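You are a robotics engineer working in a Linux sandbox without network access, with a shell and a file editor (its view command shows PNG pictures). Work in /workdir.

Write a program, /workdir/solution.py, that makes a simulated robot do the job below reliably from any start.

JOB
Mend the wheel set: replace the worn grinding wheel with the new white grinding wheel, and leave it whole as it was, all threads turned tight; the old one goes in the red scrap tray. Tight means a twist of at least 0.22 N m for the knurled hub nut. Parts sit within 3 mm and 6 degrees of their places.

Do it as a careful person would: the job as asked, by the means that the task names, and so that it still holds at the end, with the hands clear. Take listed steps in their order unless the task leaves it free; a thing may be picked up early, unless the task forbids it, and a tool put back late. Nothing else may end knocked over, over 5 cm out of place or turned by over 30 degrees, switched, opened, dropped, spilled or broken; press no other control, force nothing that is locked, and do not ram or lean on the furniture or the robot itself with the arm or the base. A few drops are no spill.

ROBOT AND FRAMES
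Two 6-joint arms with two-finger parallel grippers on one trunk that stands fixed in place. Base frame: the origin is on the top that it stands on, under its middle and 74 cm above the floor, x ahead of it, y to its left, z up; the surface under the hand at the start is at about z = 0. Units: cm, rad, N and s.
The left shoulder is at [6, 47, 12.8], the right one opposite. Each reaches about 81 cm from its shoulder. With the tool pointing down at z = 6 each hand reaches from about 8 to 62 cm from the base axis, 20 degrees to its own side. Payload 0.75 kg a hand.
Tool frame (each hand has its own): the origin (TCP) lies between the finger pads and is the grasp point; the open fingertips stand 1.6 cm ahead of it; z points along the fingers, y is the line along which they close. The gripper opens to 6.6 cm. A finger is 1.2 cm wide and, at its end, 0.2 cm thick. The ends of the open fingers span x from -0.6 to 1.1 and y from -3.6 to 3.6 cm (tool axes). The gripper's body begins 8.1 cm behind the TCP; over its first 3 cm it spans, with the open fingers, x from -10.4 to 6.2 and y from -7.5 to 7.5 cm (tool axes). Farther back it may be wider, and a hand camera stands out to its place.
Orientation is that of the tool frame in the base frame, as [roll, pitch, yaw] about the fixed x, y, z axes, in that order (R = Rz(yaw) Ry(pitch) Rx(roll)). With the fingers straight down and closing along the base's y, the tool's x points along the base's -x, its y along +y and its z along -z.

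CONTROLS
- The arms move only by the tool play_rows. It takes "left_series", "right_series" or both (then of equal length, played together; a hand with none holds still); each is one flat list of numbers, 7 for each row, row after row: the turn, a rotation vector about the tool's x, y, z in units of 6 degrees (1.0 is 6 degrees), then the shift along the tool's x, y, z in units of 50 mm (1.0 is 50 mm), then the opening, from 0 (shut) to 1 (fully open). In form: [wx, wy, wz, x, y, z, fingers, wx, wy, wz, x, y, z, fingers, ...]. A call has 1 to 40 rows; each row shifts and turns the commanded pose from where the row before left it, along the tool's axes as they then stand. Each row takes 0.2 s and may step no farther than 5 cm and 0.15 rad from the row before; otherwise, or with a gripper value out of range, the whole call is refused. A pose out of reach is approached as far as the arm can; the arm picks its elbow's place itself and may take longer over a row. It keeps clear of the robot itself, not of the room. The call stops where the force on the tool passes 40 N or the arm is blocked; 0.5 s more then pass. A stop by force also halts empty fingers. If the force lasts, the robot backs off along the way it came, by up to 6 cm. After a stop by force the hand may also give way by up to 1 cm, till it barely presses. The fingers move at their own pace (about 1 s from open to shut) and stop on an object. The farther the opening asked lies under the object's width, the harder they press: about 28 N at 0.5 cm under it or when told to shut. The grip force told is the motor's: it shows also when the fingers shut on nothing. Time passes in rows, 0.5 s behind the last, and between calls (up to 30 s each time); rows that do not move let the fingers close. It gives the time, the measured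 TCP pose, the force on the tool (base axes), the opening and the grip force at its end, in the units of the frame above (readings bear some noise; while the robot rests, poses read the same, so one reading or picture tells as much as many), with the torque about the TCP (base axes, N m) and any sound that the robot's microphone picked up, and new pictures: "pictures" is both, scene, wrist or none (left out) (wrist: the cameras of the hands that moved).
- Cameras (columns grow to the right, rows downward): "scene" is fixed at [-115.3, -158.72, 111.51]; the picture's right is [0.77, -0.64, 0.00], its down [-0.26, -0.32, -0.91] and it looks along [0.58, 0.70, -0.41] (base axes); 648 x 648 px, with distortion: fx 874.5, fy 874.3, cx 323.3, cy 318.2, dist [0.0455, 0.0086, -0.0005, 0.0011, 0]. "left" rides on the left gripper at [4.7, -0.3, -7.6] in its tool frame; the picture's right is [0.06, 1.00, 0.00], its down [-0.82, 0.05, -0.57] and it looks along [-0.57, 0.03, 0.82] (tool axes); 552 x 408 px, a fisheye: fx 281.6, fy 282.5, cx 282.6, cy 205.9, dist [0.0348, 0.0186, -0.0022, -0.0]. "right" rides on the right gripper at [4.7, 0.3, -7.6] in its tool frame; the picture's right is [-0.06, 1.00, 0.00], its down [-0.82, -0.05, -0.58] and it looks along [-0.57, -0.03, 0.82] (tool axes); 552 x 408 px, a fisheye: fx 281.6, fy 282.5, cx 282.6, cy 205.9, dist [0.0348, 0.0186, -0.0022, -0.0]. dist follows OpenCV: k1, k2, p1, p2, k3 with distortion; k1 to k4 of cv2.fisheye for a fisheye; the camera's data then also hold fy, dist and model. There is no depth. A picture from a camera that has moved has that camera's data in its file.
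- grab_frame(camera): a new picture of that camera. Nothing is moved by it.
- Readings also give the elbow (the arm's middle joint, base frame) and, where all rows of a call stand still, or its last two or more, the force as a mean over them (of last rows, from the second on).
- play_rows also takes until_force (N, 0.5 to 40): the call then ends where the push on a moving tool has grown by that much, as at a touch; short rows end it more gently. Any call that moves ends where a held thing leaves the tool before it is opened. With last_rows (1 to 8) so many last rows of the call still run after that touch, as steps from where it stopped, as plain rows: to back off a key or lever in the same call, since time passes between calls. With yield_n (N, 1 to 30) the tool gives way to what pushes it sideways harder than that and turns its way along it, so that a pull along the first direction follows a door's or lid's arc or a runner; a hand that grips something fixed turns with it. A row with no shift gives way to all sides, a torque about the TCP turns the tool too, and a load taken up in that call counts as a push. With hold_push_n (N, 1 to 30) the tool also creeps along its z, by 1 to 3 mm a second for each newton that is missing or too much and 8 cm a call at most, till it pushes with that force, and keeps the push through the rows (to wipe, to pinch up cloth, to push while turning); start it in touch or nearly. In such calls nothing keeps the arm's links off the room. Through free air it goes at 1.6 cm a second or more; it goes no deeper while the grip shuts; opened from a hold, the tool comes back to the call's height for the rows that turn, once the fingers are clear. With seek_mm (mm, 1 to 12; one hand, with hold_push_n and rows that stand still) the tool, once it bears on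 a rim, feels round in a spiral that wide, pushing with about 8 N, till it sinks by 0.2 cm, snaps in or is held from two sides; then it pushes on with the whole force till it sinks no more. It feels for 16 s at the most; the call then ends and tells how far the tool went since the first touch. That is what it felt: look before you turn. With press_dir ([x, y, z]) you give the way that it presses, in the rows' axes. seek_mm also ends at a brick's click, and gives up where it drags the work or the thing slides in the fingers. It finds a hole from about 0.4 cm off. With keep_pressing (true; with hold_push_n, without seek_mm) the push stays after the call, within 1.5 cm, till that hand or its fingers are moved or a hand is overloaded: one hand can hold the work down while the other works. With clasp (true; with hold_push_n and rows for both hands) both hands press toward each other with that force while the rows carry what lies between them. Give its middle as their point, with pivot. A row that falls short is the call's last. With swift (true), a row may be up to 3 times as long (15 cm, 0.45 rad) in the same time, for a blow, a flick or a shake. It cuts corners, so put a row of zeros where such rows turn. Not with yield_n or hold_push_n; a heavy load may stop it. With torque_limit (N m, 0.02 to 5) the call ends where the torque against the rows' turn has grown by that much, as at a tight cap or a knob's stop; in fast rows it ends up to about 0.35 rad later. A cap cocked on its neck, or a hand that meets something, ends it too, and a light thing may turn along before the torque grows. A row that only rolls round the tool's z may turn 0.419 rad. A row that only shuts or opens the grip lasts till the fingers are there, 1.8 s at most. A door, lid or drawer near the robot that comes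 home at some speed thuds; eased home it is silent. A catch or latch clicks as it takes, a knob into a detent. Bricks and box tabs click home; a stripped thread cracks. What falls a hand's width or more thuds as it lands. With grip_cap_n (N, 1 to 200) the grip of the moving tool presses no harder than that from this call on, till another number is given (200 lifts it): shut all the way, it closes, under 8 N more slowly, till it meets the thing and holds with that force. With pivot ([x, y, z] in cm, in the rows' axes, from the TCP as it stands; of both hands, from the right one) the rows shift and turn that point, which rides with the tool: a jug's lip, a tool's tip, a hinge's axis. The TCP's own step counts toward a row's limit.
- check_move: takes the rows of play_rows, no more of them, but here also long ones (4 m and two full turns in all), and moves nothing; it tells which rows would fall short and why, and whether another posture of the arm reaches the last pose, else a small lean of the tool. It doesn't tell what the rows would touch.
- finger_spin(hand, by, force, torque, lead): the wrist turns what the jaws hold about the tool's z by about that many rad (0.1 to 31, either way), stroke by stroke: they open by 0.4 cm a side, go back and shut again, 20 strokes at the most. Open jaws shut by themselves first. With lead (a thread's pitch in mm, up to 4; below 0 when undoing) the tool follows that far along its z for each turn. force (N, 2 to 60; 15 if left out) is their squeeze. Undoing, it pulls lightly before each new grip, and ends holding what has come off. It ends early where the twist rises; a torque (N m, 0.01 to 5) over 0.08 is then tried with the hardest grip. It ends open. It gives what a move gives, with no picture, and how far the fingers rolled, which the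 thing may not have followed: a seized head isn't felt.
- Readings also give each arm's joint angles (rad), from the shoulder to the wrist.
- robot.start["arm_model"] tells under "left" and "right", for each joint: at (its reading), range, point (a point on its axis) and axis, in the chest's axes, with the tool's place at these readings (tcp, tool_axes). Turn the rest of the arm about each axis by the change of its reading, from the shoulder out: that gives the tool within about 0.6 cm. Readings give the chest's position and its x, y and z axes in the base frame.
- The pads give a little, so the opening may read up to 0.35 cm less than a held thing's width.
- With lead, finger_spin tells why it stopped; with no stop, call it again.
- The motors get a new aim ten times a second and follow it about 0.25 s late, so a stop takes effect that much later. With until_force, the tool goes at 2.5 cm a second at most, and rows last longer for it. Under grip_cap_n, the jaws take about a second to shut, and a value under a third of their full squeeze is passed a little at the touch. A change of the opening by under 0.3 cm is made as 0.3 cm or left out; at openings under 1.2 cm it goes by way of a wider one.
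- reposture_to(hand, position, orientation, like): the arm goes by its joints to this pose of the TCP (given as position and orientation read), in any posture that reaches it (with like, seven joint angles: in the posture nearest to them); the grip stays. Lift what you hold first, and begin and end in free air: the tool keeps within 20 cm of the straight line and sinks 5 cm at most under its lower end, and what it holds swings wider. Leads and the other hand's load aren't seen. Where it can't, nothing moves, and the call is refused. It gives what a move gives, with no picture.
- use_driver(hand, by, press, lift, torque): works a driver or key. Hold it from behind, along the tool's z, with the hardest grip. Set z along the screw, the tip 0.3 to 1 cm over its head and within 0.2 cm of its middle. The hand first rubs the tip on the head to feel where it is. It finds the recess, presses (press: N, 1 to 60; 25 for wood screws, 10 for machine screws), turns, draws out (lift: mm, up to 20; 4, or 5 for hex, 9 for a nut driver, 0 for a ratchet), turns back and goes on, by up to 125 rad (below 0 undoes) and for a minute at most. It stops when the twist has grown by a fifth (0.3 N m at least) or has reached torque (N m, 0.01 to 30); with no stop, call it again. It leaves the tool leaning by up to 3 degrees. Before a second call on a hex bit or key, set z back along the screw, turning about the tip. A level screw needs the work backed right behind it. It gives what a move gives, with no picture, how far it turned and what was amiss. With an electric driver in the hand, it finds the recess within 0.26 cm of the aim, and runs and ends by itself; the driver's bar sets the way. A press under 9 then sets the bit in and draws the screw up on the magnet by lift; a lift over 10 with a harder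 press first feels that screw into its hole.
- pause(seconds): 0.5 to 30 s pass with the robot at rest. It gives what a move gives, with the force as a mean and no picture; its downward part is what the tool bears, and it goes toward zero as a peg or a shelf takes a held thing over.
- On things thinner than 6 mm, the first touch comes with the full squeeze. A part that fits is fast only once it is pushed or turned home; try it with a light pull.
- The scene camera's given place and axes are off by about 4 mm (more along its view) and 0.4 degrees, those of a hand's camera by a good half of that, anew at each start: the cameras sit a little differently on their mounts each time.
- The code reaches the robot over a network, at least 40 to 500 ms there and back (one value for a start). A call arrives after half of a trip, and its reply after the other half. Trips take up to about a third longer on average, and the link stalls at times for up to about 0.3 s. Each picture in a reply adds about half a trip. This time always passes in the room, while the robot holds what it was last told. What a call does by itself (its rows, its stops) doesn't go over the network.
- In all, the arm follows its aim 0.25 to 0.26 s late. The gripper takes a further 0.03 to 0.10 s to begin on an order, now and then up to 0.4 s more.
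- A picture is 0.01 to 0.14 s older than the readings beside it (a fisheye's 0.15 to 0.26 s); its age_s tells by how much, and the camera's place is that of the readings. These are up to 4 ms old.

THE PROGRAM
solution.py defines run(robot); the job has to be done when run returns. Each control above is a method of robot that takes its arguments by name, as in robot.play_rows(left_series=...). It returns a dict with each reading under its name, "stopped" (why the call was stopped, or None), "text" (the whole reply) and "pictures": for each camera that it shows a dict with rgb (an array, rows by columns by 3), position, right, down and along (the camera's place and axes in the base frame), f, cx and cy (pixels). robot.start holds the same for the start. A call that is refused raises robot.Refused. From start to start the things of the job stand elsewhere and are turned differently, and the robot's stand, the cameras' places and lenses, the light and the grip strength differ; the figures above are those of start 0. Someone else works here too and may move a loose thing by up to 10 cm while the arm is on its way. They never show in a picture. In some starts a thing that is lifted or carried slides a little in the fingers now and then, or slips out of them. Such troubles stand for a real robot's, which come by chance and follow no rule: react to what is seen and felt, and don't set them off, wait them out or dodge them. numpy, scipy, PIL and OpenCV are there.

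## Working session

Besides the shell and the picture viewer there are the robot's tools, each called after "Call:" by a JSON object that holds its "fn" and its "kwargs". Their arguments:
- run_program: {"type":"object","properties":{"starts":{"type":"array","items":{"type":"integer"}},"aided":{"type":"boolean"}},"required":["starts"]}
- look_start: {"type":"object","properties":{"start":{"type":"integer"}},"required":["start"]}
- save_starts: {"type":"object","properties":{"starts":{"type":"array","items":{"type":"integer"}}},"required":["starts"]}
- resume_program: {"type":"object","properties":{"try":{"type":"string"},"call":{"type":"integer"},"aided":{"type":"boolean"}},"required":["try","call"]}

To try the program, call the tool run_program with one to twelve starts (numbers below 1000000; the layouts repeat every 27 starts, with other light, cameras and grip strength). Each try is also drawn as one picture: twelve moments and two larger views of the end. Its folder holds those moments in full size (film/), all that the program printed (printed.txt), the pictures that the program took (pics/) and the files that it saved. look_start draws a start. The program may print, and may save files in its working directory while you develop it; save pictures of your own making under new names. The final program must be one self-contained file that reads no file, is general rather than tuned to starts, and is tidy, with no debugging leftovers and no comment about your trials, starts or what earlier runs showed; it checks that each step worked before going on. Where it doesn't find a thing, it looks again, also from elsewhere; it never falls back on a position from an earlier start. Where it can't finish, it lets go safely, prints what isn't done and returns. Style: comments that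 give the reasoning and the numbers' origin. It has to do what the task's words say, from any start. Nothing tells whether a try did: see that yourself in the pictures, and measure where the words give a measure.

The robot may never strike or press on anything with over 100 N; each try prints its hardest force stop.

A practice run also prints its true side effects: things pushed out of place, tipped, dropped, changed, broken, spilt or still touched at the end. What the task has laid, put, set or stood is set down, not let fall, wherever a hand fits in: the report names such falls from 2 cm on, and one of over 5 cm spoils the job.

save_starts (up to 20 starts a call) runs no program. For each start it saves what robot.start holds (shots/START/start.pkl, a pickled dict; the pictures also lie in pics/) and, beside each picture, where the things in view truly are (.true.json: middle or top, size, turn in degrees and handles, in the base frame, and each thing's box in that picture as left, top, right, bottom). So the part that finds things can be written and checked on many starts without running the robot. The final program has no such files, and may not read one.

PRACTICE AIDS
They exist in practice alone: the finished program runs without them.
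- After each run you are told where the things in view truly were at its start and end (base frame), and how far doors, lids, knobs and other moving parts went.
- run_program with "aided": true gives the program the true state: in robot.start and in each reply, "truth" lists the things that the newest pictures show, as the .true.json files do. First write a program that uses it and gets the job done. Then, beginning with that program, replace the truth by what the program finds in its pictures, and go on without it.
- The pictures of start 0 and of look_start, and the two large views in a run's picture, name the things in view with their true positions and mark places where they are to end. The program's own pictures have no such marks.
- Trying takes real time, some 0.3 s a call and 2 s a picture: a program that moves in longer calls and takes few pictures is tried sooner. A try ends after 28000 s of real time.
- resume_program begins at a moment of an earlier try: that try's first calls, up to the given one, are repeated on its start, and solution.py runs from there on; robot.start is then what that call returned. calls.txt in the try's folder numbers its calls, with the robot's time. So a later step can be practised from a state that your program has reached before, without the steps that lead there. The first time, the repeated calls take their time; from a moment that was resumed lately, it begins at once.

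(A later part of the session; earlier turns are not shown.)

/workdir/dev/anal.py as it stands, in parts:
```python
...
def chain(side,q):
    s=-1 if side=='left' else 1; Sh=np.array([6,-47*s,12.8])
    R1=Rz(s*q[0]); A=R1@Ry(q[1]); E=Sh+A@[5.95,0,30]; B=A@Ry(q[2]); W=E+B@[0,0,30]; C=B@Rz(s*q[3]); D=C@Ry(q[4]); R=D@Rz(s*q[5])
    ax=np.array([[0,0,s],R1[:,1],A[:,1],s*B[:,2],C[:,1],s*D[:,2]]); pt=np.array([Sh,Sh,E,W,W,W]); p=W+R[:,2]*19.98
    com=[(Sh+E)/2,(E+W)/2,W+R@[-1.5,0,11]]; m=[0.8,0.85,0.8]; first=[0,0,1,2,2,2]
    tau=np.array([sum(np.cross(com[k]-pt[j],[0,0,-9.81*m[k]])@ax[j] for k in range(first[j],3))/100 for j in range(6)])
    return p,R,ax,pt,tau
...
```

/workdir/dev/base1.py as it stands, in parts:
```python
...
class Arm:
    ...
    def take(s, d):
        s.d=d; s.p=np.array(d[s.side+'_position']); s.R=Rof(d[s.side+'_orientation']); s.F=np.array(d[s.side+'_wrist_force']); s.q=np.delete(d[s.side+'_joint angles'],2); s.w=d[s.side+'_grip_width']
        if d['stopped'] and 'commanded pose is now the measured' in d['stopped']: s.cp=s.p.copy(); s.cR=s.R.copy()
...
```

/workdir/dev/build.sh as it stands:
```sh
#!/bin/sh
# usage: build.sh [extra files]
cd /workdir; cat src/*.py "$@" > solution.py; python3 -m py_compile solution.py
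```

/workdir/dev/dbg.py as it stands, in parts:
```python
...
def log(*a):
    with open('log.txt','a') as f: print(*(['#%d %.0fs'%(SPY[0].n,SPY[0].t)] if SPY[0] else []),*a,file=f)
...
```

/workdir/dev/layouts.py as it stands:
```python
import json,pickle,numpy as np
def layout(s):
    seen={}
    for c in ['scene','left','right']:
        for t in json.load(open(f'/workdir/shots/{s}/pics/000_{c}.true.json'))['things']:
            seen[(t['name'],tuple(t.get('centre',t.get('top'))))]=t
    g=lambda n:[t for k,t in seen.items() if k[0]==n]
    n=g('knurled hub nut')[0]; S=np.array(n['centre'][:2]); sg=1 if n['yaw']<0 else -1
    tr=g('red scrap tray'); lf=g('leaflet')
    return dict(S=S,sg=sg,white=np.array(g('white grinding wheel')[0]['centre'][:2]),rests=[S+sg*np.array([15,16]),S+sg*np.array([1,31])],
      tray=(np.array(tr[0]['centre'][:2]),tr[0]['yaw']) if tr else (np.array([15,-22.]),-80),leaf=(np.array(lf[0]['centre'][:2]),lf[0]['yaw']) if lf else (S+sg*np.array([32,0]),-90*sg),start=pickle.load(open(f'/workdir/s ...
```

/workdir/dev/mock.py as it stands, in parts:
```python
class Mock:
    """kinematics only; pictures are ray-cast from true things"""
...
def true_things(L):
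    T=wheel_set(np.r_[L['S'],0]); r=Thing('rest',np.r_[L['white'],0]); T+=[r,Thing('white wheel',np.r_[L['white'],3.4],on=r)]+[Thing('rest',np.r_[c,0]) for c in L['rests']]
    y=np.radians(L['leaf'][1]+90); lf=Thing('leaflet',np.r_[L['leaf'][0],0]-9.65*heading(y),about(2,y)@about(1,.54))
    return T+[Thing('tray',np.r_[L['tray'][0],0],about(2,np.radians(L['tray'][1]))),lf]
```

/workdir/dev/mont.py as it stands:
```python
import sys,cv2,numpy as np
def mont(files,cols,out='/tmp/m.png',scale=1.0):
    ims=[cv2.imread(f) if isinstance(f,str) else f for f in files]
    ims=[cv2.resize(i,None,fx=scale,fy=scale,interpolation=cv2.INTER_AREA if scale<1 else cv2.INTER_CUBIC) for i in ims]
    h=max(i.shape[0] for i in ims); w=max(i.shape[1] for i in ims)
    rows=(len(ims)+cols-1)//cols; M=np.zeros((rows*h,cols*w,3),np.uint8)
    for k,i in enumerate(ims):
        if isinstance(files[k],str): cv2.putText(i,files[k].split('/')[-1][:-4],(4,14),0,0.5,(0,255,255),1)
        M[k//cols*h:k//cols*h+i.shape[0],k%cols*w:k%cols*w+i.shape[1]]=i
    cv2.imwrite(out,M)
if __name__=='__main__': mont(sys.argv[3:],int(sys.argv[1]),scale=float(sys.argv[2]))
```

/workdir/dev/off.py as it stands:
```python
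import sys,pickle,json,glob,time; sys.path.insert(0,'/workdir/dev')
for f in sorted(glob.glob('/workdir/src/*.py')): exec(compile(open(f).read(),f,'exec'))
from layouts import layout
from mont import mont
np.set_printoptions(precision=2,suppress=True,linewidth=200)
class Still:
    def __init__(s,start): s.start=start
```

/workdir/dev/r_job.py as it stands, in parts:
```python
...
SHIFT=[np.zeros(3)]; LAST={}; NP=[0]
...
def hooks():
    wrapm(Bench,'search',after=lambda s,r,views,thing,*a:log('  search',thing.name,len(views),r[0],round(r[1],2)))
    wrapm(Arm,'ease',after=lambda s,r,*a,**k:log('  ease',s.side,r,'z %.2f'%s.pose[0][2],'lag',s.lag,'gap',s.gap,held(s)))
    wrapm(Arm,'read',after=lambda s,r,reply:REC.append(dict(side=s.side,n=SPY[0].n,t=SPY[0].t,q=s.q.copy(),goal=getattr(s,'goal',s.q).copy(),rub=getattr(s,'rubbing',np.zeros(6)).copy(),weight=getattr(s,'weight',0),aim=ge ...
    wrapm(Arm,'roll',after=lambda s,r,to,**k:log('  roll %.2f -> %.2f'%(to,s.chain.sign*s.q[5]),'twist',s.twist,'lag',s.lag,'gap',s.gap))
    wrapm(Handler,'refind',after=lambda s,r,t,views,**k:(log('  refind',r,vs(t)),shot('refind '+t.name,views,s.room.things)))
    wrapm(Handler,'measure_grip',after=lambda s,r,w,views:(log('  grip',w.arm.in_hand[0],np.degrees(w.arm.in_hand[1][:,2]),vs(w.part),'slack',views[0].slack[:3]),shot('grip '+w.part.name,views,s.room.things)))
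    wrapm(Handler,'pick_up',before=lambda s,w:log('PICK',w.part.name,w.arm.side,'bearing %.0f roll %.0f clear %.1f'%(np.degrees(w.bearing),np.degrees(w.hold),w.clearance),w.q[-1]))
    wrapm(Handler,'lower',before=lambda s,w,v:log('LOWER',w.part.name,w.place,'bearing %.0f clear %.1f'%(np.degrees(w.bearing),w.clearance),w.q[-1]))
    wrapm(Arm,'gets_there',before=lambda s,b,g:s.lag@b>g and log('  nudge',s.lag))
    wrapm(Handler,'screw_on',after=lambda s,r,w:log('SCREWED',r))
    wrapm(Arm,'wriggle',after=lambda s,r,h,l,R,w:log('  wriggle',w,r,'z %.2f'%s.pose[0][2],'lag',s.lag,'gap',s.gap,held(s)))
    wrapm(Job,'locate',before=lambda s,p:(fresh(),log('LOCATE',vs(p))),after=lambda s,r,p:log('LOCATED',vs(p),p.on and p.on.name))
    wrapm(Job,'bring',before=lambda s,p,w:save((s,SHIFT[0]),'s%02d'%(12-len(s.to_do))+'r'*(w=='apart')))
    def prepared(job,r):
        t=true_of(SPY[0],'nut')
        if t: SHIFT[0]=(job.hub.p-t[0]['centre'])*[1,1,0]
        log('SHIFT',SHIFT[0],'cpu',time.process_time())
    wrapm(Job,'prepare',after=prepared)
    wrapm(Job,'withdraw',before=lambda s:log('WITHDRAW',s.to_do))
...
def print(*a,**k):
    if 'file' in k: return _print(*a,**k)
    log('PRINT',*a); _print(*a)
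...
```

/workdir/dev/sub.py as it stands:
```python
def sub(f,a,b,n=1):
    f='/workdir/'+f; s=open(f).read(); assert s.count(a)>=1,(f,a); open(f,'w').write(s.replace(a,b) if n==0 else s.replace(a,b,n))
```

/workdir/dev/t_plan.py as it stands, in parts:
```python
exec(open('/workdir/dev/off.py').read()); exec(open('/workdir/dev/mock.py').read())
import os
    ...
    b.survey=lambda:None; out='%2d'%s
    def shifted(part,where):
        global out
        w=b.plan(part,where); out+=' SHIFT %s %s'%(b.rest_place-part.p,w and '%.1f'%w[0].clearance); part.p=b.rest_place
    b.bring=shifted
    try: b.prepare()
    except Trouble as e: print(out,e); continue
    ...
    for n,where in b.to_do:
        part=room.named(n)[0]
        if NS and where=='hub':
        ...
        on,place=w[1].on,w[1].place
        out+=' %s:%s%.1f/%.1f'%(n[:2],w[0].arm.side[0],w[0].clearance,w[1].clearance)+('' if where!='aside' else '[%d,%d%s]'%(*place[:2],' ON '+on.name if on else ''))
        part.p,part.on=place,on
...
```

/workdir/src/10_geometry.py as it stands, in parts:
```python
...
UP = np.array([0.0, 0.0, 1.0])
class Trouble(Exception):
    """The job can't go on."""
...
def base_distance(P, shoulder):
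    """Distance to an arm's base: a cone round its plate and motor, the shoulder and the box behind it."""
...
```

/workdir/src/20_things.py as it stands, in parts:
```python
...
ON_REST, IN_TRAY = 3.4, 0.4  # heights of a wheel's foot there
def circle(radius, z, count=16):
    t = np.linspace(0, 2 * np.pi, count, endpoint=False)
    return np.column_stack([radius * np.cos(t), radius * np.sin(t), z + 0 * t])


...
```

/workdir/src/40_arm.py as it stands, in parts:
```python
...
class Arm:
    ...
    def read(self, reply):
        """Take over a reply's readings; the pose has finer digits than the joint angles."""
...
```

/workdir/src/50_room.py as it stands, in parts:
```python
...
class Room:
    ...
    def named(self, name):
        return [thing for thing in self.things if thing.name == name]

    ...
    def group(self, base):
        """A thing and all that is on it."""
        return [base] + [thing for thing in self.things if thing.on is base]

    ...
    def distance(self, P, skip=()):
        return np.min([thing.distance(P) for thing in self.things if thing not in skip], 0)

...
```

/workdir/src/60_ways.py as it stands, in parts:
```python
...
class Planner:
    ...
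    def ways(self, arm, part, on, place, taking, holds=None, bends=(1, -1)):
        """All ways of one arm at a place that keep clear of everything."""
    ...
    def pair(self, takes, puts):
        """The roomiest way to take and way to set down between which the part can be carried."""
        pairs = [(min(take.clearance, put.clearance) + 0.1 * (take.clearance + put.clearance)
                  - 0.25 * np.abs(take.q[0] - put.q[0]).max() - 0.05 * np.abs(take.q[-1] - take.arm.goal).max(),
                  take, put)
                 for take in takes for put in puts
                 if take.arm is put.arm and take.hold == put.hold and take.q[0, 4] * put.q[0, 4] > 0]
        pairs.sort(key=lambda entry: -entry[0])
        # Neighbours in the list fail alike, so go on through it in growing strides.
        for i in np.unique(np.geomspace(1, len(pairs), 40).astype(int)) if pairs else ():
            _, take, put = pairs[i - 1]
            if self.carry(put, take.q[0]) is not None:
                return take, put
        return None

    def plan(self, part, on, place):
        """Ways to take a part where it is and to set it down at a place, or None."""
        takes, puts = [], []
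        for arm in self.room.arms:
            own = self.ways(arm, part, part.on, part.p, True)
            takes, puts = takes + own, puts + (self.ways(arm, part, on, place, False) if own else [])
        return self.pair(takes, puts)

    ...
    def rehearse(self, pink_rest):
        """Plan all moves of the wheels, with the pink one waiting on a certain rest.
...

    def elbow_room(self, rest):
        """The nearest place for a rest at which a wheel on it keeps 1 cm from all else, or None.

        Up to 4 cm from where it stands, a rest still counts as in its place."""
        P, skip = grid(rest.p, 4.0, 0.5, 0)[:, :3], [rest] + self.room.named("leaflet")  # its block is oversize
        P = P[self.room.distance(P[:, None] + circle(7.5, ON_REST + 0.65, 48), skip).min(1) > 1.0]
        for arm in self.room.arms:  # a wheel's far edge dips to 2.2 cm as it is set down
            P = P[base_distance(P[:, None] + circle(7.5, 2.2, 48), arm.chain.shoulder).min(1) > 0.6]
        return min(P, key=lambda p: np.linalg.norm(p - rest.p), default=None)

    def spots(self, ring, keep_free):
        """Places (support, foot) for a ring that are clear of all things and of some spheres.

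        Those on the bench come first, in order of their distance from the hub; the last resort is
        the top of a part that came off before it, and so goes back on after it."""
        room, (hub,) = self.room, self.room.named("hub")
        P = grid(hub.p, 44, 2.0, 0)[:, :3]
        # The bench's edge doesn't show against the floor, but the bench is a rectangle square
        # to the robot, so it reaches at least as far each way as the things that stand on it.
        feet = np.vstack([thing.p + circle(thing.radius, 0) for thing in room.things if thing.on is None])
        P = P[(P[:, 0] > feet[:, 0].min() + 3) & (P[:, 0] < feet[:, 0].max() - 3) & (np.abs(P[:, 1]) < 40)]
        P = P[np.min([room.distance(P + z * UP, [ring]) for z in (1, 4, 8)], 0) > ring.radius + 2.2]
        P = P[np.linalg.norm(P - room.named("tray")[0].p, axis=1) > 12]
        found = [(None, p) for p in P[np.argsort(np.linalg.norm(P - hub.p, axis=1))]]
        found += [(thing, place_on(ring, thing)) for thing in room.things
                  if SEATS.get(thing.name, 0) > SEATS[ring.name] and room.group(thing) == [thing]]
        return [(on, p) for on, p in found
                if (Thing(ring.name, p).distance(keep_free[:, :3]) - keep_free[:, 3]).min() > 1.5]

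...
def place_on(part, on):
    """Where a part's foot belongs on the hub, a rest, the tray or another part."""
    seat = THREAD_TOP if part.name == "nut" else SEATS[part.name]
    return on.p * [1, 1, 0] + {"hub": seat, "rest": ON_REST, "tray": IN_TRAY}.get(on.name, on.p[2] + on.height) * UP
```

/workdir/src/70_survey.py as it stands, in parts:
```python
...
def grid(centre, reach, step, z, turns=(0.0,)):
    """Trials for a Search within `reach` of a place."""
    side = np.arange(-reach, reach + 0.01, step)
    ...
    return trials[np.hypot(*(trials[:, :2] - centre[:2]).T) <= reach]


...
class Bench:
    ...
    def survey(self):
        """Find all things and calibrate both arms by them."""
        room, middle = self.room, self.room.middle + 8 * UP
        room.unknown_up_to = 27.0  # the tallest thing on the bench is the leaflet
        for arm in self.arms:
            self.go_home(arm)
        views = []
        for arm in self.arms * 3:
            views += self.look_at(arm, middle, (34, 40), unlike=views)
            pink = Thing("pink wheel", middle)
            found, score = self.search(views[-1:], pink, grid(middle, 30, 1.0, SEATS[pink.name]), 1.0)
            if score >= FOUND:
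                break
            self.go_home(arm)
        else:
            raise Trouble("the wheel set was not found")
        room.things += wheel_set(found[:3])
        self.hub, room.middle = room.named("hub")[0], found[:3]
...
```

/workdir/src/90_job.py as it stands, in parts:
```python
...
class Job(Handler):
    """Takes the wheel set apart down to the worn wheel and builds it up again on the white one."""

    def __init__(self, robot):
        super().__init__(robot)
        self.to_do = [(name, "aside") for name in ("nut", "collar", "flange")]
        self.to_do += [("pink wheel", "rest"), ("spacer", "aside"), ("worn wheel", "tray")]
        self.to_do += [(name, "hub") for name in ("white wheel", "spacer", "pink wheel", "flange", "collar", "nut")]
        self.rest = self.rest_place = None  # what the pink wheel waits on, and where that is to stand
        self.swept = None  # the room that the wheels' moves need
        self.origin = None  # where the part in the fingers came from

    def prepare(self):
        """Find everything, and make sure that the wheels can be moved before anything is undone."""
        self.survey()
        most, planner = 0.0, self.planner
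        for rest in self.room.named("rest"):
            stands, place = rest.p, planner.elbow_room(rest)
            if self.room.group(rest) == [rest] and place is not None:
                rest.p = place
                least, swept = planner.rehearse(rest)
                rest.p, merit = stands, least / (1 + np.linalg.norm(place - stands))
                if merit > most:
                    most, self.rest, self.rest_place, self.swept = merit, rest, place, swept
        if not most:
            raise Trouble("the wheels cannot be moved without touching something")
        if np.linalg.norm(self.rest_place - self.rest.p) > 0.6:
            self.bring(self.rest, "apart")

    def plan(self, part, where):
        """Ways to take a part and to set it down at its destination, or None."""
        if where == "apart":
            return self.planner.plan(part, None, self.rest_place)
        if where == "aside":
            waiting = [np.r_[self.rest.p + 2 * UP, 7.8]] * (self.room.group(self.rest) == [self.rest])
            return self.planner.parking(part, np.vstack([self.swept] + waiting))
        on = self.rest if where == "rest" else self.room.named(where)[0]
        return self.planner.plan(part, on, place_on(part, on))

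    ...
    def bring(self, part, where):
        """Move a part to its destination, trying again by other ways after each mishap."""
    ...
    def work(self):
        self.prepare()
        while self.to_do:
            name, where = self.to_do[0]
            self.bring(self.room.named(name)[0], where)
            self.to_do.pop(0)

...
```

```bash
cd /workdir; cat > /tmp/t.py <<'EOF'
exec(open('/workdir/dev/off.py').read()); exec(open('/workdir/dev/mock.py').read())
s=19
r=Mock(s); b=Job(r); b.room.things+=r.things; pl=b.planner; room=b.room; hub=b.hub=room.named('hub')[0]; room.middle=hub.p
for a in b.arms: a.q=a.goal=a.home.copy()
for t in room.things: print(t.name,t.p, np.degrees(np.arctan2(t.R[1,0],t.R[0,0])))
g=lambda n:room.named(n)[0]
room.things=[t for t in room.things if t.is_wheel or t.on is not hub]
def rep(part,on,place,taking):
    for a in b.arms:
        print(part.name,on.name,taking,a.side,[(int(np.degrees(w.bearing)),int(w.hold),round(w.clearance,1)) for w in pl.ways(a,part,on,place,taking)])
for rest in room.named('rest')[1:]:
    rep(g('pink wheel'),rest,place_on(g('pink wheel'),rest),False)
rep(g('pink wheel'),hub,g('pink wheel').p,True)
rest=room.named('rest')[1]
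for wheel,on in ((g('pink wheel'),rest),(g('worn wheel'),g('tray')),(g('white wheel'),hub),(g('pink wheel'),hub)):
    w=pl.plan(wheel,on,place_on(wheel,on)); print(wheel.name,w and (w[0].clearance,w[1].clearance))
    if not w: rep(wheel,wheel.on,wheel.p,True); rep(wheel,on,place_on(wheel,on),False)
    wheel.p,wheel.on=place_on(wheel,on),on
EOF
export OMP_NUM_THREADS=1 OPENBLAS_NUM_THREADS=1; python3 /tmp/t.py; grep "PICK.*wheel\|LOWER.*wheel" runs/029_start19/log.txt
```

```text
mast foot [0. 0. 0.] 0.0
mast [0. 0. 7.] 0.0
hub [12.   2.5  0. ] 0.0
worn wheel [12.   2.5  6.9] 0.0
spacer [12.   2.5  8.2] 0.0
pink wheel [12.   2.5 10.7] 0.0
flange [12.   2.5 12. ] 0.0
collar [12.   2.5 13.6] 0.0
nut [12.    2.5  15.15] 0.0
rest [ 15.7 -15.6   0. ] 0.0
white wheel [ 15.7 -15.6   3.4] 0.0
rest [ -3.  -13.5   0. ] 0.0
rest [ 11.  -28.5   0. ] 0.0
tray [ 8.4 23.1  0. ] 103.0
leaflet [-10.35   2.5    0.  ] 180.0
pink wheel rest False left []
pink wheel rest False right [(239, 0, np.float64(1.0)), (247, 0, np.float64(1.0)), (239, 0, np.float64(1.0)), (247, 0, np.float64(1.0)), (239, 3, np.float64(0.8)), (247, 3, np.float64(0.5)), (239, 3, np.float64(0.8)), (247, 3, np.float64(0.5))]
pink wheel rest False left []
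pink wheel rest False right [(0, 0, np.float64(0.6)), (187, 0, np.float64(1.0)), (195, 0, np.float64(1.1)), (315, 0, np.float64(0.5)), (322, 0, np.float64(2.5)), (330, 0, np.float64(2.4)), (337, 0, np.float64(2.0)), (345, 0, np.float64(1.6)), (352, 0, np.float64(1.1)), (0, 3, np.float64(0.6)), (172, 3, np.float64(1.3)), (180, 3, np.float64(1.3)), (315, 3, np.float64(1.5)), (322, 3, np.float64(2.5)), (330, 3, np.float64(2.4)), (337, 3, np.float64(2.0)), (345, 3, np.float64(1.6)), (352, 3, np.float64(1.1))]
pink wheel hub True left [(14, 0, np.float64(0.7)), (22, 0, np.float64(1.3)), (29, 0, np.float64(1.8)), (37, 0, np.float64(2.3)), (45, 0, np.float64(1.1)), (52, 0, np.float64(0.9)), (59, 0, np.float64(1.0)), (67, 0, np.float64(1.0)), (75, 0, np.float64(0.9)), (82, 0, np.float64(1.4)), (119, 0, np.float64(1.7)), (127, 0, np.float64(1.0)), (135, 0, np.float64(0.9)), (29, 0, np.float64(0.4)), (37, 0, np.float64(1.4)), (45, 0, np.float64(1.1)), (52, 0, np.float64(0.9)), (59, 0, np.float64(1.0)), (67, 0, np.float64(1.0)), (75, 0, np.float64(0.9)), (82, 0, np.float64(1.4)), (119, 0, np.float64(1.7)), (127, 0, np.float64(1.0)), (135, 0, np.float64(0.9)), (14, 3, np.float64(0.7)), (22, 3, np.float64(1.3)), (29, 3, np.float64(1.8)), (37, 3, np.float64(2.3)), (45, 3, np.float64(1.1)), (52, 3, np.float64(0.9)), (59, 3, np.float64(1.0)), (67, 3, np.float64(1.0)), (75, 3, np.float64(0.9)), (82, 3, np.float64(1.4)), (119, 3, np.float64(1.7)), (127, 3, np.float64(1.0)), (135, 3, np.float64(0.9)), (29, 3, np.float64(0.4)), (37, 3, np.float64(1.4)), (45, 3, np.float64(1.1)), (52, 3, np.float64(0.9)), (59, 3, np.float64(1.0)), (67, 3, np.float64(1.0)), (75, 3, np.float64(0.9)), (82, 3, np.float64(1.4)), (119, 3, np.float64(1.7)), (127, 3, np.float64(1.0)), (135, 3, np.float64(0.9))]
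pink wheel hub True right [(239, 0, np.float64(0.7)), (247, 0, np.float64(0.6)), (315, 0, np.float64(0.4)), (322, 0, np.float64(1.5)), (330, 0, np.float64(1.0)), (337, 0, np.float64(0.5)), (239, 0, np.float64(0.7)), (247, 0, np.float64(0.6)), (315, 0, np.float64(0.4)), (322, 0, np.float64(1.5)), (330, 0, np.float64(0.8)), (239, 3, np.float64(0.7)), (247, 3, np.float64(0.6)), (315, 3, np.float64(0.4)), (322, 3, np.float64(1.5)), (330, 3, np.float64(1.0)), (337, 3, np.float64(0.5)), (239, 3, np.float64(0.7)), (247, 3, np.float64(0.6)), (315, 3, np.float64(0.4)), (322, 3, np.float64(1.5)), (330, 3, np.float64(0.8))]
pink wheel None
pink wheel hub True left [(14, 0, np.float64(0.7)), (22, 0, np.float64(1.3)), (29, 0, np.float64(1.8)), (37, 0, np.float64(2.3)), (45, 0, np.float64(1.1)), (52, 0, np.float64(0.9)), (59, 0, np.float64(1.0)), (67, 0, np.float64(1.0)), (75, 0, np.float64(0.9)), (82, 0, np.float64(1.4)), (119, 0, np.float64(1.7)), (127, 0, np.float64(1.0)), (135, 0, np.float64(0.9)), (29, 0, np.float64(0.4)), (37, 0, np.float64(1.4)), (45, 0, np.float64(1.1)), (52, 0, np.float64(0.9)), (59, 0, np.float64(1.0)), (67, 0, np.float64(1.0)), (75, 0, np.float64(0.9)), (82, 0, np.float64(1.4)), (119, 0, np.float64(1.7)), (127, 0, np.float64(1.0)), (135, 0, np.float64(0.9)), (14, 3, np.float64(0.7)), (22, 3, np.float64(1.3)), (29, 3, np.float64(1.8)), (37, 3, np.float64(2.3)), (45, 3, np.float64(1.1)), (52, 3, np.float64(0.9)), (59, 3, np.float64(1.0)), (67, 3, np.float64(1.0)), (75, 3, np.float64(0.9)), (82, 3, np.float64(1.4)), (119, 3, np.float64(1.7)), (127, 3, np.float64(1.0)), (135, 3, np.float64(0.9)), (29, 3, np.float64(0.4)), (37, 3, np.float64(1.4)), (45, 3, np.float64(1.1)), (52, 3, np.float64(0.9)), (59, 3, np.float64(1.0)), (67, 3, np.float64(1.0)), (75, 3, np.float64(0.9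)), (82, 3, np.float64(1.4)), (119, 3, np.float64(1.7)), (127, 3, np.float64(1.0)), (135, 3, np.float64(0.9))]
pink wheel hub True right [(239, 0, np.float64(0.7)), (247, 0, np.float64(0.6)), (315, 0, np.float64(0.4)), (322, 0, np.float64(1.5)), (330, 0, np.float64(1.0)), (337, 0, np.float64(0.5)), (239, 0, np.float64(0.7)), (247, 0, np.float64(0.6)), (315, 0, np.float64(0.4)), (322, 0, np.float64(1.5)), (330, 0, np.float64(0.8)), (239, 3, np.float64(0.7)), (247, 3, np.float64(0.6)), (315, 3, np.float64(0.4)), (322, 3, np.float64(1.5)), (330, 3, np.float64(1.0)), (337, 3, np.float64(0.5)), (239, 3, np.float64(0.7)), (247, 3, np.float64(0.6)), (315, 3, np.float64(0.4)), (322, 3, np.float64(1.5)), (330, 3, np.float64(0.8))]
pink wheel rest False left []
pink wheel rest False right [(239, 0, np.float64(1.0)), (247, 0, np.float64(1.0)), (239, 0, np.float64(1.0)), (247, 0, np.float64(1.0)), (239, 3, np.float64(0.8)), (247, 3, np.float64(0.5)), (239, 3, np.float64(0.8)), (247, 3, np.float64(0.5))]
worn wheel (np.float64(2.2372682350461957), np.float64(2.5))
white wheel (np.float64(2.5), np.float64(2.0761701539428734))
pink wheel None
pink wheel rest True left []
pink wheel rest True right [(239, 0, np.float64(1.0)), (247, 0, np.float64(1.0)), (239, 0, np.float64(1.0)), (247, 0, np.float64(1.0)), (239, 3, np.float64(0.8)), (247, 3, np.float64(0.5)), (239, 3, np.float64(0.8)), (247, 3, np.float64(0.5))]
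pink wheel hub False left [(14, 0, np.float64(0.7)), (22, 0, np.float64(1.3)), (29, 0, np.float64(1.8)), (37, 0, np.float64(2.3)), (45, 0, np.float64(1.2)), (52, 0, np.float64(1.0)), (59, 0, np.float64(1.0)), (67, 0, np.float64(1.0)), (75, 0, np.float64(1.0)), (82, 0, np.float64(1.4)), (119, 0, np.float64(1.6)), (127, 0, np.float64(1.0)), (135, 0, np.float64(1.0)), (37, 0, np.float64(1.3)), (45, 0, np.float64(1.2)), (52, 0, np.float64(1.0)), (59, 0, np.float64(1.0)), (67, 0, np.float64(1.0)), (75, 0, np.float64(1.0)), (82, 0, np.float64(1.4)), (119, 0, np.float64(1.6)), (127, 0, np.float64(1.0)), (135, 0, np.float64(1.0)), (14, 3, np.float64(0.7)), (22, 3, np.float64(1.3)), (29, 3, np.float64(1.8)), (37, 3, np.float64(2.3)), (45, 3, np.float64(1.2)), (52, 3, np.float64(1.0)), (59, 3, np.float64(1.0)), (67, 3, np.float64(1.0)), (75, 3, np.float64(1.0)), (82, 3, np.float64(1.4)), (119, 3, np.float64(1.6)), (127, 3, np.float64(1.0)), (135, 3, np.float64(1.0)), (37, 3, np.float64(1.3)), (45, 3, np.float64(1.2)), (52, 3, np.float64(1.0)), (59, 3, np.float64(1.0)), (67, 3, np.float64(1.0)), (75, 3, np.float64(1.0)), (82, 3, np.float64(1.4)), (119, 3, np.float64(1.6)), (127, 3, np.float64(1.0)), (135, 3, np.float64(1.0))]
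pink wheel hub False right [(239, 0, np.float64(0.6)), (247, 0, np.float64(2.3)), (255, 0, np.float64(2.3)), (300, 0, np.float64(1.1)), (307, 0, np.float64(2.3)), (315, 0, np.float64(1.9)), (322, 0, np.float64(1.5)), (330, 0, np.float64(1.0)), (337, 0, np.float64(0.5)), (239, 0, np.float64(0.6)), (247, 0, np.float64(2.3)), (255, 0, np.float64(2.5)), (262, 0, np.float64(1.3)), (300, 0, np.float64(1.1)), (307, 0, np.float64(2.3)), (315, 0, np.float64(1.9)), (322, 0, np.float64(1.5)), (330, 0, np.float64(0.7)), (239, 3, np.float64(0.6)), (247, 3, np.float64(2.3)), (255, 3, np.float64(2.3)), (300, 3, np.float64(1.1)), (307, 3, np.float64(2.3)), (315, 3, np.float64(1.9)), (322, 3, np.float64(1.5)), (330, 3, np.float64(1.0)), (337, 3, np.float64(0.5)), (239, 3, np.float64(0.6)), (247, 3, np.float64(2.3)), (255, 3, np.float64(2.5)), (262, 3, np.float64(1.3)), (300, 3, np.float64(1.1)), (307, 3, np.float64(2.3)), (315, 3, np.float64(1.9)), (322, 3, np.float64(1.5)), (330, 3, np.float64(0.7))]
#150 320s PICK pink wheel right bearing 240 roll 0 clear 0.8 [ 1.95 -0.11  2.43 -1.94  0.94  0.81]
#189 402s LOWER pink wheel [ -2.76 -13.51   3.4 ] bearing 232 clear 0.3 [ 2.79 -0.03  2.27 -1.13  1.55  0.72]
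#228 502s PICK worn wheel left bearing 38 roll 0 clear 2.2 [ 0.73  0.25  1.8   1.17  1.59 -0.51]
#246 540s LOWER worn wheel [ 8.7  23.24  0.4 ] bearing 38 clear 2.5 [ 0.35 -0.3   2.28  0.68  1.7  -0.67]
#253 557s PICK white wheel right bearing 308 roll 0 clear 2.5 [ 0.29 -0.03  2.27  1.06  1.61  2.41]
#273 599s LOWER white wheel [12.32  2.55  6.9 ] bearing 308 clear 2.1 [0.81 0.19 2.04 1.51 1.33 2.51]
#313 687s PICK pink wheel right bearing 225 roll 180 clear 1.7 [ 2.76  0.07  2.13 -1.06  1.64 -2.41]
#335 735s LOWER pink wheel [12.32  2.55 10.7 ] bearing 248 clear 2.1 [ 1.83 -0.19  2.52 -2.19  0.78 -2.21]
```

```bash
cd /workdir; cat > /tmp/e.py <<'EOF'
exec(open('/workdir/dev/sub.py').read())
s=open('/workdir/src/60_ways.py').read()
a=s.index('    def elbow_room'); b=s.index('    def spots')
s=s[:a]+'''    def on_bench(self, P):
        """Those of some places that are sure to be on the bench.

        Its edge doesn't show against the floor, but it is a rectangle square to the robot,
        so it reaches at least as far each way as the things that stand on it."""
        feet = np.vstack([thing.p + circle(thing.radius, 0) for thing in self.room.things if thing.on is None])
        return P[(P[:, 0] > feet[:, 0].min() + 3) & (P[:, 0] < feet[:, 0].max() - 3) & (np.abs(P[:, 1]) < 40)]

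    def stands(self, rest):
        """Places for a rest, its own if possible and others 4 cm apart, at which a wheel on it touches nothing."""
        room, found = self.room, []
        P = np.vstack([rest.p, self.on_bench(grid(rest.p, 14.0, 1.0, 0)[:, :3])])
        skip = [rest] + room.named("leaflet")  # its block is oversize, and the hand's clearance keeps it off
        P = P[room.distance(P[:, None] + circle(7.5, ON_REST + 0.65, 48), skip).min(1) > 1.0]
        P = P[room.distance(P[:, None] + circle(4.5, 0.3), [rest]).min(1) > 0.0]
        for arm in room.arms:  # a wheel's far edge dips to 2.2 cm as it is set down
            P = P[base_distance(P[:, None] + circle(7.5, 2.2, 48), arm.chain.shoulder).min(1) > 0.6]
        for p in P[np.argsort(np.linalg.norm(P - rest.p, axis=1), kind="stable")]:
            found += [p] * all(np.linalg.norm(p - other) >= 4 for other in found)
        return found

    def waiting_place(self):
        """A free rest for the pink wheel, where that is to stand, and the room that the wheels' moves then need.

        A rest is only moved where the wheels can't be moved otherwise, or only with under 0.65 cm to spare."""
        room, best, most = self.room, None, 0.0
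        options = [(np.linalg.norm(p - rest.p), rest, p) for rest in room.named("rest")
                   if room.group(rest) == [rest] for p in self.stands(rest)]
        for shift, rest, place in sorted(options, key=lambda option: option[0])[:16]:
            if shift and most > 0.65:
                break
            if not shift or self.plan(rest, None, place):
                stands, rest.p = rest.p, place
                least, swept = self.rehearse(rest)
                rest.p = stands
                if least > most + 0.2 * (shift > 0):
                    best, most = (rest, place, swept), least
        if best is None:
            raise Trouble("the wheels cannot be moved without touching something")
        return best

'''+s[b:]
open('/workdir/src/60_ways.py','w').write(s)
sub('src/60_ways.py','''        P = grid(hub.p, 44, 2.0, 0)[:, :3]
        # The bench's edge doesn't show against the floor, but the bench is a rectangle square
        # to the robot, so it reaches at least as far each way as the things that stand on it.
        feet = np.vstack([thing.p + circle(thing.radius, 0) for thing in room.things if thing.on is None])
        P = P[(P[:, 0] > feet[:, 0].min() + 3) & (P[:, 0] < feet[:, 0].max() - 3) & (np.abs(P[:, 1]) < 40)]
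''','''        P = self.on_bench(grid(hub.p, 44, 2.0, 0)[:, :3])
''')
sub('src/60_ways.py','''take.q[0, 4] * put.q[0, 4] > 0]''','''take.q[0, 4] * put.q[0, 4] > 0
                 and (take.part.name != "rest" or take.bearing == put.bearing)]  # a rest is not to be turned''')
s=open('/workdir/src/90_job.py').read()
a=s.index('    def prepare'); b=s.index('    def plan')
s=s[:a]+'''    def prepare(self):
        """Find everything, and make sure that the wheels can be moved before anything is undone."""
        self.survey()
        self.rest, place, self.swept = self.planner.waiting_place()
        self.rest_places = {"place for the work": place, "old place": self.rest.p}
        shift = np.linalg.norm(place - self.rest.p)
        self.to_do[:0] = [("rest", "place for the work")] * bool(shift)
        self.to_do += [("rest", "old place")] * bool(shift > 3.0)  # up to 5 cm it counts as in its place

'''+s[b:]
open('/workdir/src/90_job.py','w').write(s)
sub('src/90_job.py','''        self.rest = self.rest_place = None  # what the pink wheel waits on, and where that is to stand''','''        self.rest, self.rest_places = None, {}  # what the pink wheel waits on, and where that is to stand''')
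sub('src/90_job.py','''        if where == "apart":
            return self.planner.plan(part, None, self.rest_place)''','''        if part is self.rest:
            return self.planner.plan(part, None, self.rest_places[where])''')
sub('src/90_job.py','''            self.bring(self.room.named(name)[0], where)''','''            self.bring(self.rest if name == "rest" else self.room.named(name)[0], where)''')
sub('dev/t_plan.py','''    def shifted(part,where):
        global out
        w=b.plan(part,where); out+=' SHIFT %s %s'%(b.rest_place-part.p,w and '%.1f'%w[0].clearance); part.p=b.rest_place
    b.bring=shifted
''','')
sub('dev/t_plan.py',"part=room.named(n)[0]","part=b.rest if n=='rest' else room.named(n)[0]")
sub('dev/t_plan.py',"if where!='aside'","if on is not None and where!='aside'")
sub('dev/r_job.py',"'s%02d'%(12-len(s.to_do))+'r'*(w=='apart')","'s%02d'%(14-len(s.to_do))")
EOF
python3 /tmp/e.py; export OMP_NUM_THREADS=1 OPENBLAS_NUM_THREADS=1; timeout 570 python3 dev/t_plan.py 19 15 26; NS=6 timeout 500 python3 dev/t_plan.py 0 1 6 19
```

```text
19 rest [ -3.  -13.5] | re:r2.5/2.5[-3,-17] nu:r2.1/1.4[-8,-33] co:l2.5/1.3[-8,34] fl:l2.5/0.8[-8,34 ON collar] pi:r1.2/1.0 sp:r2.5/0.5[-8,-33 ON nut] wo:l2.2/2.5 wh:r2.5/2.1 sp:r0.5/2.5 pi:r1.0/2.3 fl:l0.8/2.5 co:l1.3/2.5 nu:r1.4/2.1 re:r2.5/2.5[-3,-13]  19s
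15 rest [28.  18.5] | nu:l2.1/2.5[29,2] co:r2.5/2.5[31,-9] fl:l2.5/2.5[35,28] pi:l2.5/2.5 sp:r2.5/2.4[33,-25] wo:r1.1/2.5 wh:l0.7/1.8 sp:r2.3/2.5 pi:l2.5/2.5 fl:l2.0/2.5 co:r2.0/2.5 nu:r2.0/2.1  8s
26 rest [28.  18.5] | nu:l2.1/2.5[29,2] co:l2.5/2.5[13,20] fl:r2.5/2.1[1,-13] pi:l2.5/2.5 sp:r2.5/2.5[5,-21] wo:r0.8/2.5 wh:l1.2/0.8 sp:r2.4/2.5 pi:l2.5/2.5 fl:r2.0/2.5 co:l2.0/2.5 nu:r2.0/2.1  7s
    none white wheel [ 0.8  21.23  3.4 ]
 0 rest [33.  13.5] | nu:l2.1/2.5[34,-2] co:l2.5/2.5[22,17] fl:r2.5/2.5[2,-18] pi:l2.5/2.5 sp:l2.5/2.5[38,25] wo:r2.1/2.5 wh:l1.4/2.2 sp:l2.5/2.5 pi:l2.5/2.5 fl:r2.0/2.5 co:l2.0/2.5 nu:r2.0/2.1  wh:..X... sp:...... pi:...... fl:...... co:...... nu:.lll.. 21s
 1 rest [ 11.  -28.5] | nu:l2.1/2.2[26,-3] co:r2.5/2.5[12,-13] fl:l2.5/2.5[28,4] pi:r2.4/2.5 sp:l2.5/2.3[6,22] wo:l2.4/2.5 wh:r2.5/2.4 sp:l2.3/2.5 pi:r2.5/2.5 fl:r2.0/2.5 co:r2.0/2.5 nu:l2.0/2.1  wh:...... sp:..l..l pi:...... fl:l..l.l co:....l. nu:...... 23s
 6 rest [33.  23.5] | nu:l2.1/2.2[32,1] co:l2.5/2.5[34,9] fl:l2.5/2.5[34,9 ON collar] pi:l2.5/2.5 sp:l2.5/2.5[34,9 ON flange] wo:r1.3/2.5 wh:l2.0/1.8 sp:l2.5/2.5 pi:l2.5/2.5 fl:l2.5/2.5 co:l2.0/2.5 nu:l2.0/2.1  wh:...... sp:...... pi:...... fl:l..... co:l...l. nu:l..d.l 20s
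    none pink wheel [ -4.49 -27.34   3.4 ]
    none pink wheel [ -0.9  -24.01   3.4 ]
    none pink wheel [  1.3  -20.04   3.4 ]
    none flange [-2.45 35.2   1.5 ]
    none flange [-5.9  38.05  1.5 ]
    none collar [-1.55 35.54  0.  ]
19 rest [ -3.  -13.5] | re:r2.5/2.5[-3,-17] nu:r2.1/1.4[-8,-33] co:l2.5/1.3[-8,34] fl:l2.5/0.8[-8,34 ON collar] pi:r1.2/1.0 sp:r2.5/0.5[-8,-33 ON nut] wo:l2.2/2.5 wh:r2.5/2.1 sp:r0.5/2.5 pi:r1.0/2.3 fl:l0.8/2.5 co:l1.3/2.5 nu:r1.4/2.1 re:r2.5/2.5[-3,-13]  wh:...... sp:....l. pi:XX.X.. fl:..XX.. co:X.l... nu:...l.l 26s
```

```bash
cd /workdir; cat > /tmp/t.py <<'EOF'
exec(open('/workdir/dev/off.py').read()); exec(open('/workdir/dev/mock.py').read())
s=19
r=Mock(s); b=Job(r); b.room.things+=r.things; pl=b.planner; room=b.room; hub=b.hub=room.named('hub')[0]; room.middle=hub.p
for a in b.arms: a.q=a.goal=a.home.copy()
options = [(np.linalg.norm(p - rest.p), rest, p) for rest in room.named("rest") if room.group(rest) == [rest] for p in pl.stands(rest)]
for shift, rest, place in sorted(options, key=lambda option: option[0])[:16]:
    w=pl.plan(rest,None,place)
    stands, rest.p = rest.p, place
    least, swept = pl.rehearse(rest); n=len(pl.spots(room.named('nut')[0],np.vstack([swept,np.r_[place+2*UP,7.8]]))) if least else 0
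    rest.p = stands
    print(shift,rest.p,place,w and w[0].clearance,least,n)
EOF
export OMP_NUM_THREADS=1 OPENBLAS_NUM_THREADS=1; python3 /tmp/t.py; grep "LOWER" runs/029_start19/log.txt
```

```text
0.0 [ -3.  -13.5   0. ] [ -3.  -13.5   0. ] 2.5 0.0 0
4.0 [ -3.  -13.5   0. ] [ -3.  -17.5   0. ] 2.5 1.024309030021334 53
5.0 [ 11.  -28.5   0. ] [  6.  -28.5   0. ] None 1.466254695223796 34
7.615773105863909 [ -3.  -13.5   0. ] [  0.  -20.5   0. ] 2.5 1.1922417530963598 42
8.06225774829855 [ -3.  -13.5   0. ] [ -4.  -21.5   0. ] 2.5 0.0 0
8.54400374531753 [ 11.  -28.5   0. ] [  3.  -25.5   0. ] None 1.466254695223796 39
11.0 [ 11.  -28.5   0. ] [  0.  -28.5   0. ] None 1.466254695223796 23
11.180339887498949 [ -3.  -13.5   0. ] [ -1.  -24.5   0. ] 2.5 0.0 0
11.180339887498949 [ -3.  -13.5   0. ] [ -8.  -23.5   0. ] 2.0776222078943336 0.0 0
12.649110640673518 [ 11.  -28.5   0. ] [ -1.  -24.5   0. ] None 1.466254695223796 36
13.152946437965905 [ -3.  -13.5   0. ] [ -5.  -26.5   0. ] 2.5 0.0 0
#98 229s LOWER nut [-5.68 14.55  0.  ] bearing 15 clear 2.5 [ 1.91  0.06  1.99 -0.    1.11 -0.96]
#122 271s LOWER collar [ -3.68 -25.45   0.  ] bearing 135 clear 2.5 [ 2.01 -0.28  2.37 -0.01  1.03  2.79]
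#144 311s LOWER flange [-11.68  32.55   0.  ] bearing 255 clear 2.5 [ 2.45 -0.31  2.39 -0.    1.08 -2.52]
#189 402s LOWER pink wheel [ -2.76 -13.51   3.4 ] bearing 232 clear 0.3 [ 2.79 -0.03  2.27 -1.13  1.55  0.72]
#222 492s LOWER spacer [-11.65  32.21   1.6 ] bearing 270 clear 2.5 [ 2.44 -0.34  2.34 -0.    1.17 -2.27]
#246 540s LOWER worn wheel [ 8.7  23.24  0.4 ] bearing 38 clear 2.5 [ 0.35 -0.3   2.28  0.68  1.7  -0.67]
#273 599s LOWER white wheel [12.32  2.55  6.9 ] bearing 308 clear 2.1 [0.81 0.19 2.04 1.51 1.33 2.51]
#302 661s LOWER spacer [12.32  2.55  8.2 ] bearing 75 clear 2.5 [ 1.43  0.31  1.21 -0.    1.64 -0.4 ]
#335 735s LOWER pink wheel [12.32  2.55 10.7 ] bearing 248 clear 2.1 [ 1.83 -0.19  2.52 -2.19  0.78 -2.21]
#364 793s LOWER flange [12.32  2.55 12.  ] bearing 75 clear 2.5 [ 1.43  0.31  1.23 -0.    1.62 -0.4 ]
#395 852s LOWER collar [12.32  2.55 13.6 ] bearing 195 clear 2.5 [ 1.46  0.52  0.9  -0.01  1.7   1.19]
#426 908s LOWER nut [12.32  2.55 15.75] bearing 0 clear 2.1 [ 1.43  0.31  1.23 -0.    1.62 -1.71]
```

Call:
{"fn": "look_start", "kwargs": {"start": 19}}

```text
time_s: 0.0
left_position: [29.47, 19.74, 32.27]
left_orientation: [3.133, -0.005, 3.14]
left_wrist_force: [0.1, -0.1, -0.3]
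left_moment: [0.0, 0.02, -0.02]
left_grip_width: 6.6
left_grip_force: 0.0
left_joint angles: [0.86, 0.065, 0.0, 1.171, 0.0, 1.918, 0.859]
left_elbow: [11.11, 40.98, 42.41]
right_position: [30.05, -46.98, 32.62]
right_orientation: [-3.14, -0.007, -3.14]
right_wrist_force: [0.0, 0.9, 0.0]
right_moment: [0.02, 0.03, -0.02]
right_grip_width: 6.6
right_grip_force: 0.0
right_joint angles: [0.002, -0.335, 0.0, 1.585, -0.002, 1.901, -0.002]
right_elbow: [1.79, -47.01, 43.11]
chest position: [0.01, 0.0, 12.8]
chest axes: [[1.0, 0.0, 0.0], [0.0, 1.0, 0.0], [0.0, 0.0, 1.0]]
pictures: runs/030_start19/pics/000_scene.png, runs/030_start19/pics/000_right.png, runs/030_start19/pics/000_left.png
```

View /workdir/runs/030_start19/pics/000_scene.png

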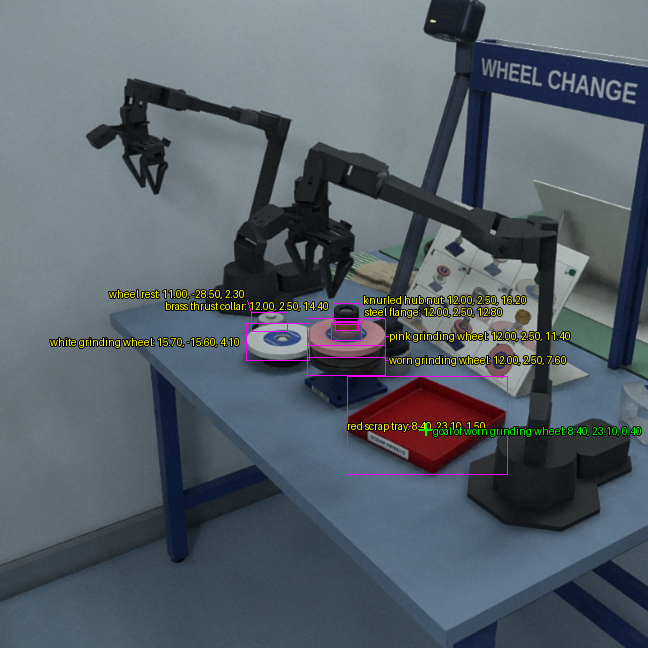

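```bash
cd /workdir; sh dev/build.sh dev/dbg.py dev/r_job.py; cat > dev/summ.sh <<'EOF'
#!/bin/sh
# usage: summ.sh 031
for d in /workdir/runs/$1_start*; do echo "== $d"; grep -h "PRINT\|STOPPED\|CRASH\|END\|SCREWED\|WATCHDOG\|LOCATE\|force on the tool\|blocked" $d/log.txt | cut -c1-190 | head -${2:-16}; done
EOF
```

```text
(no output)
```

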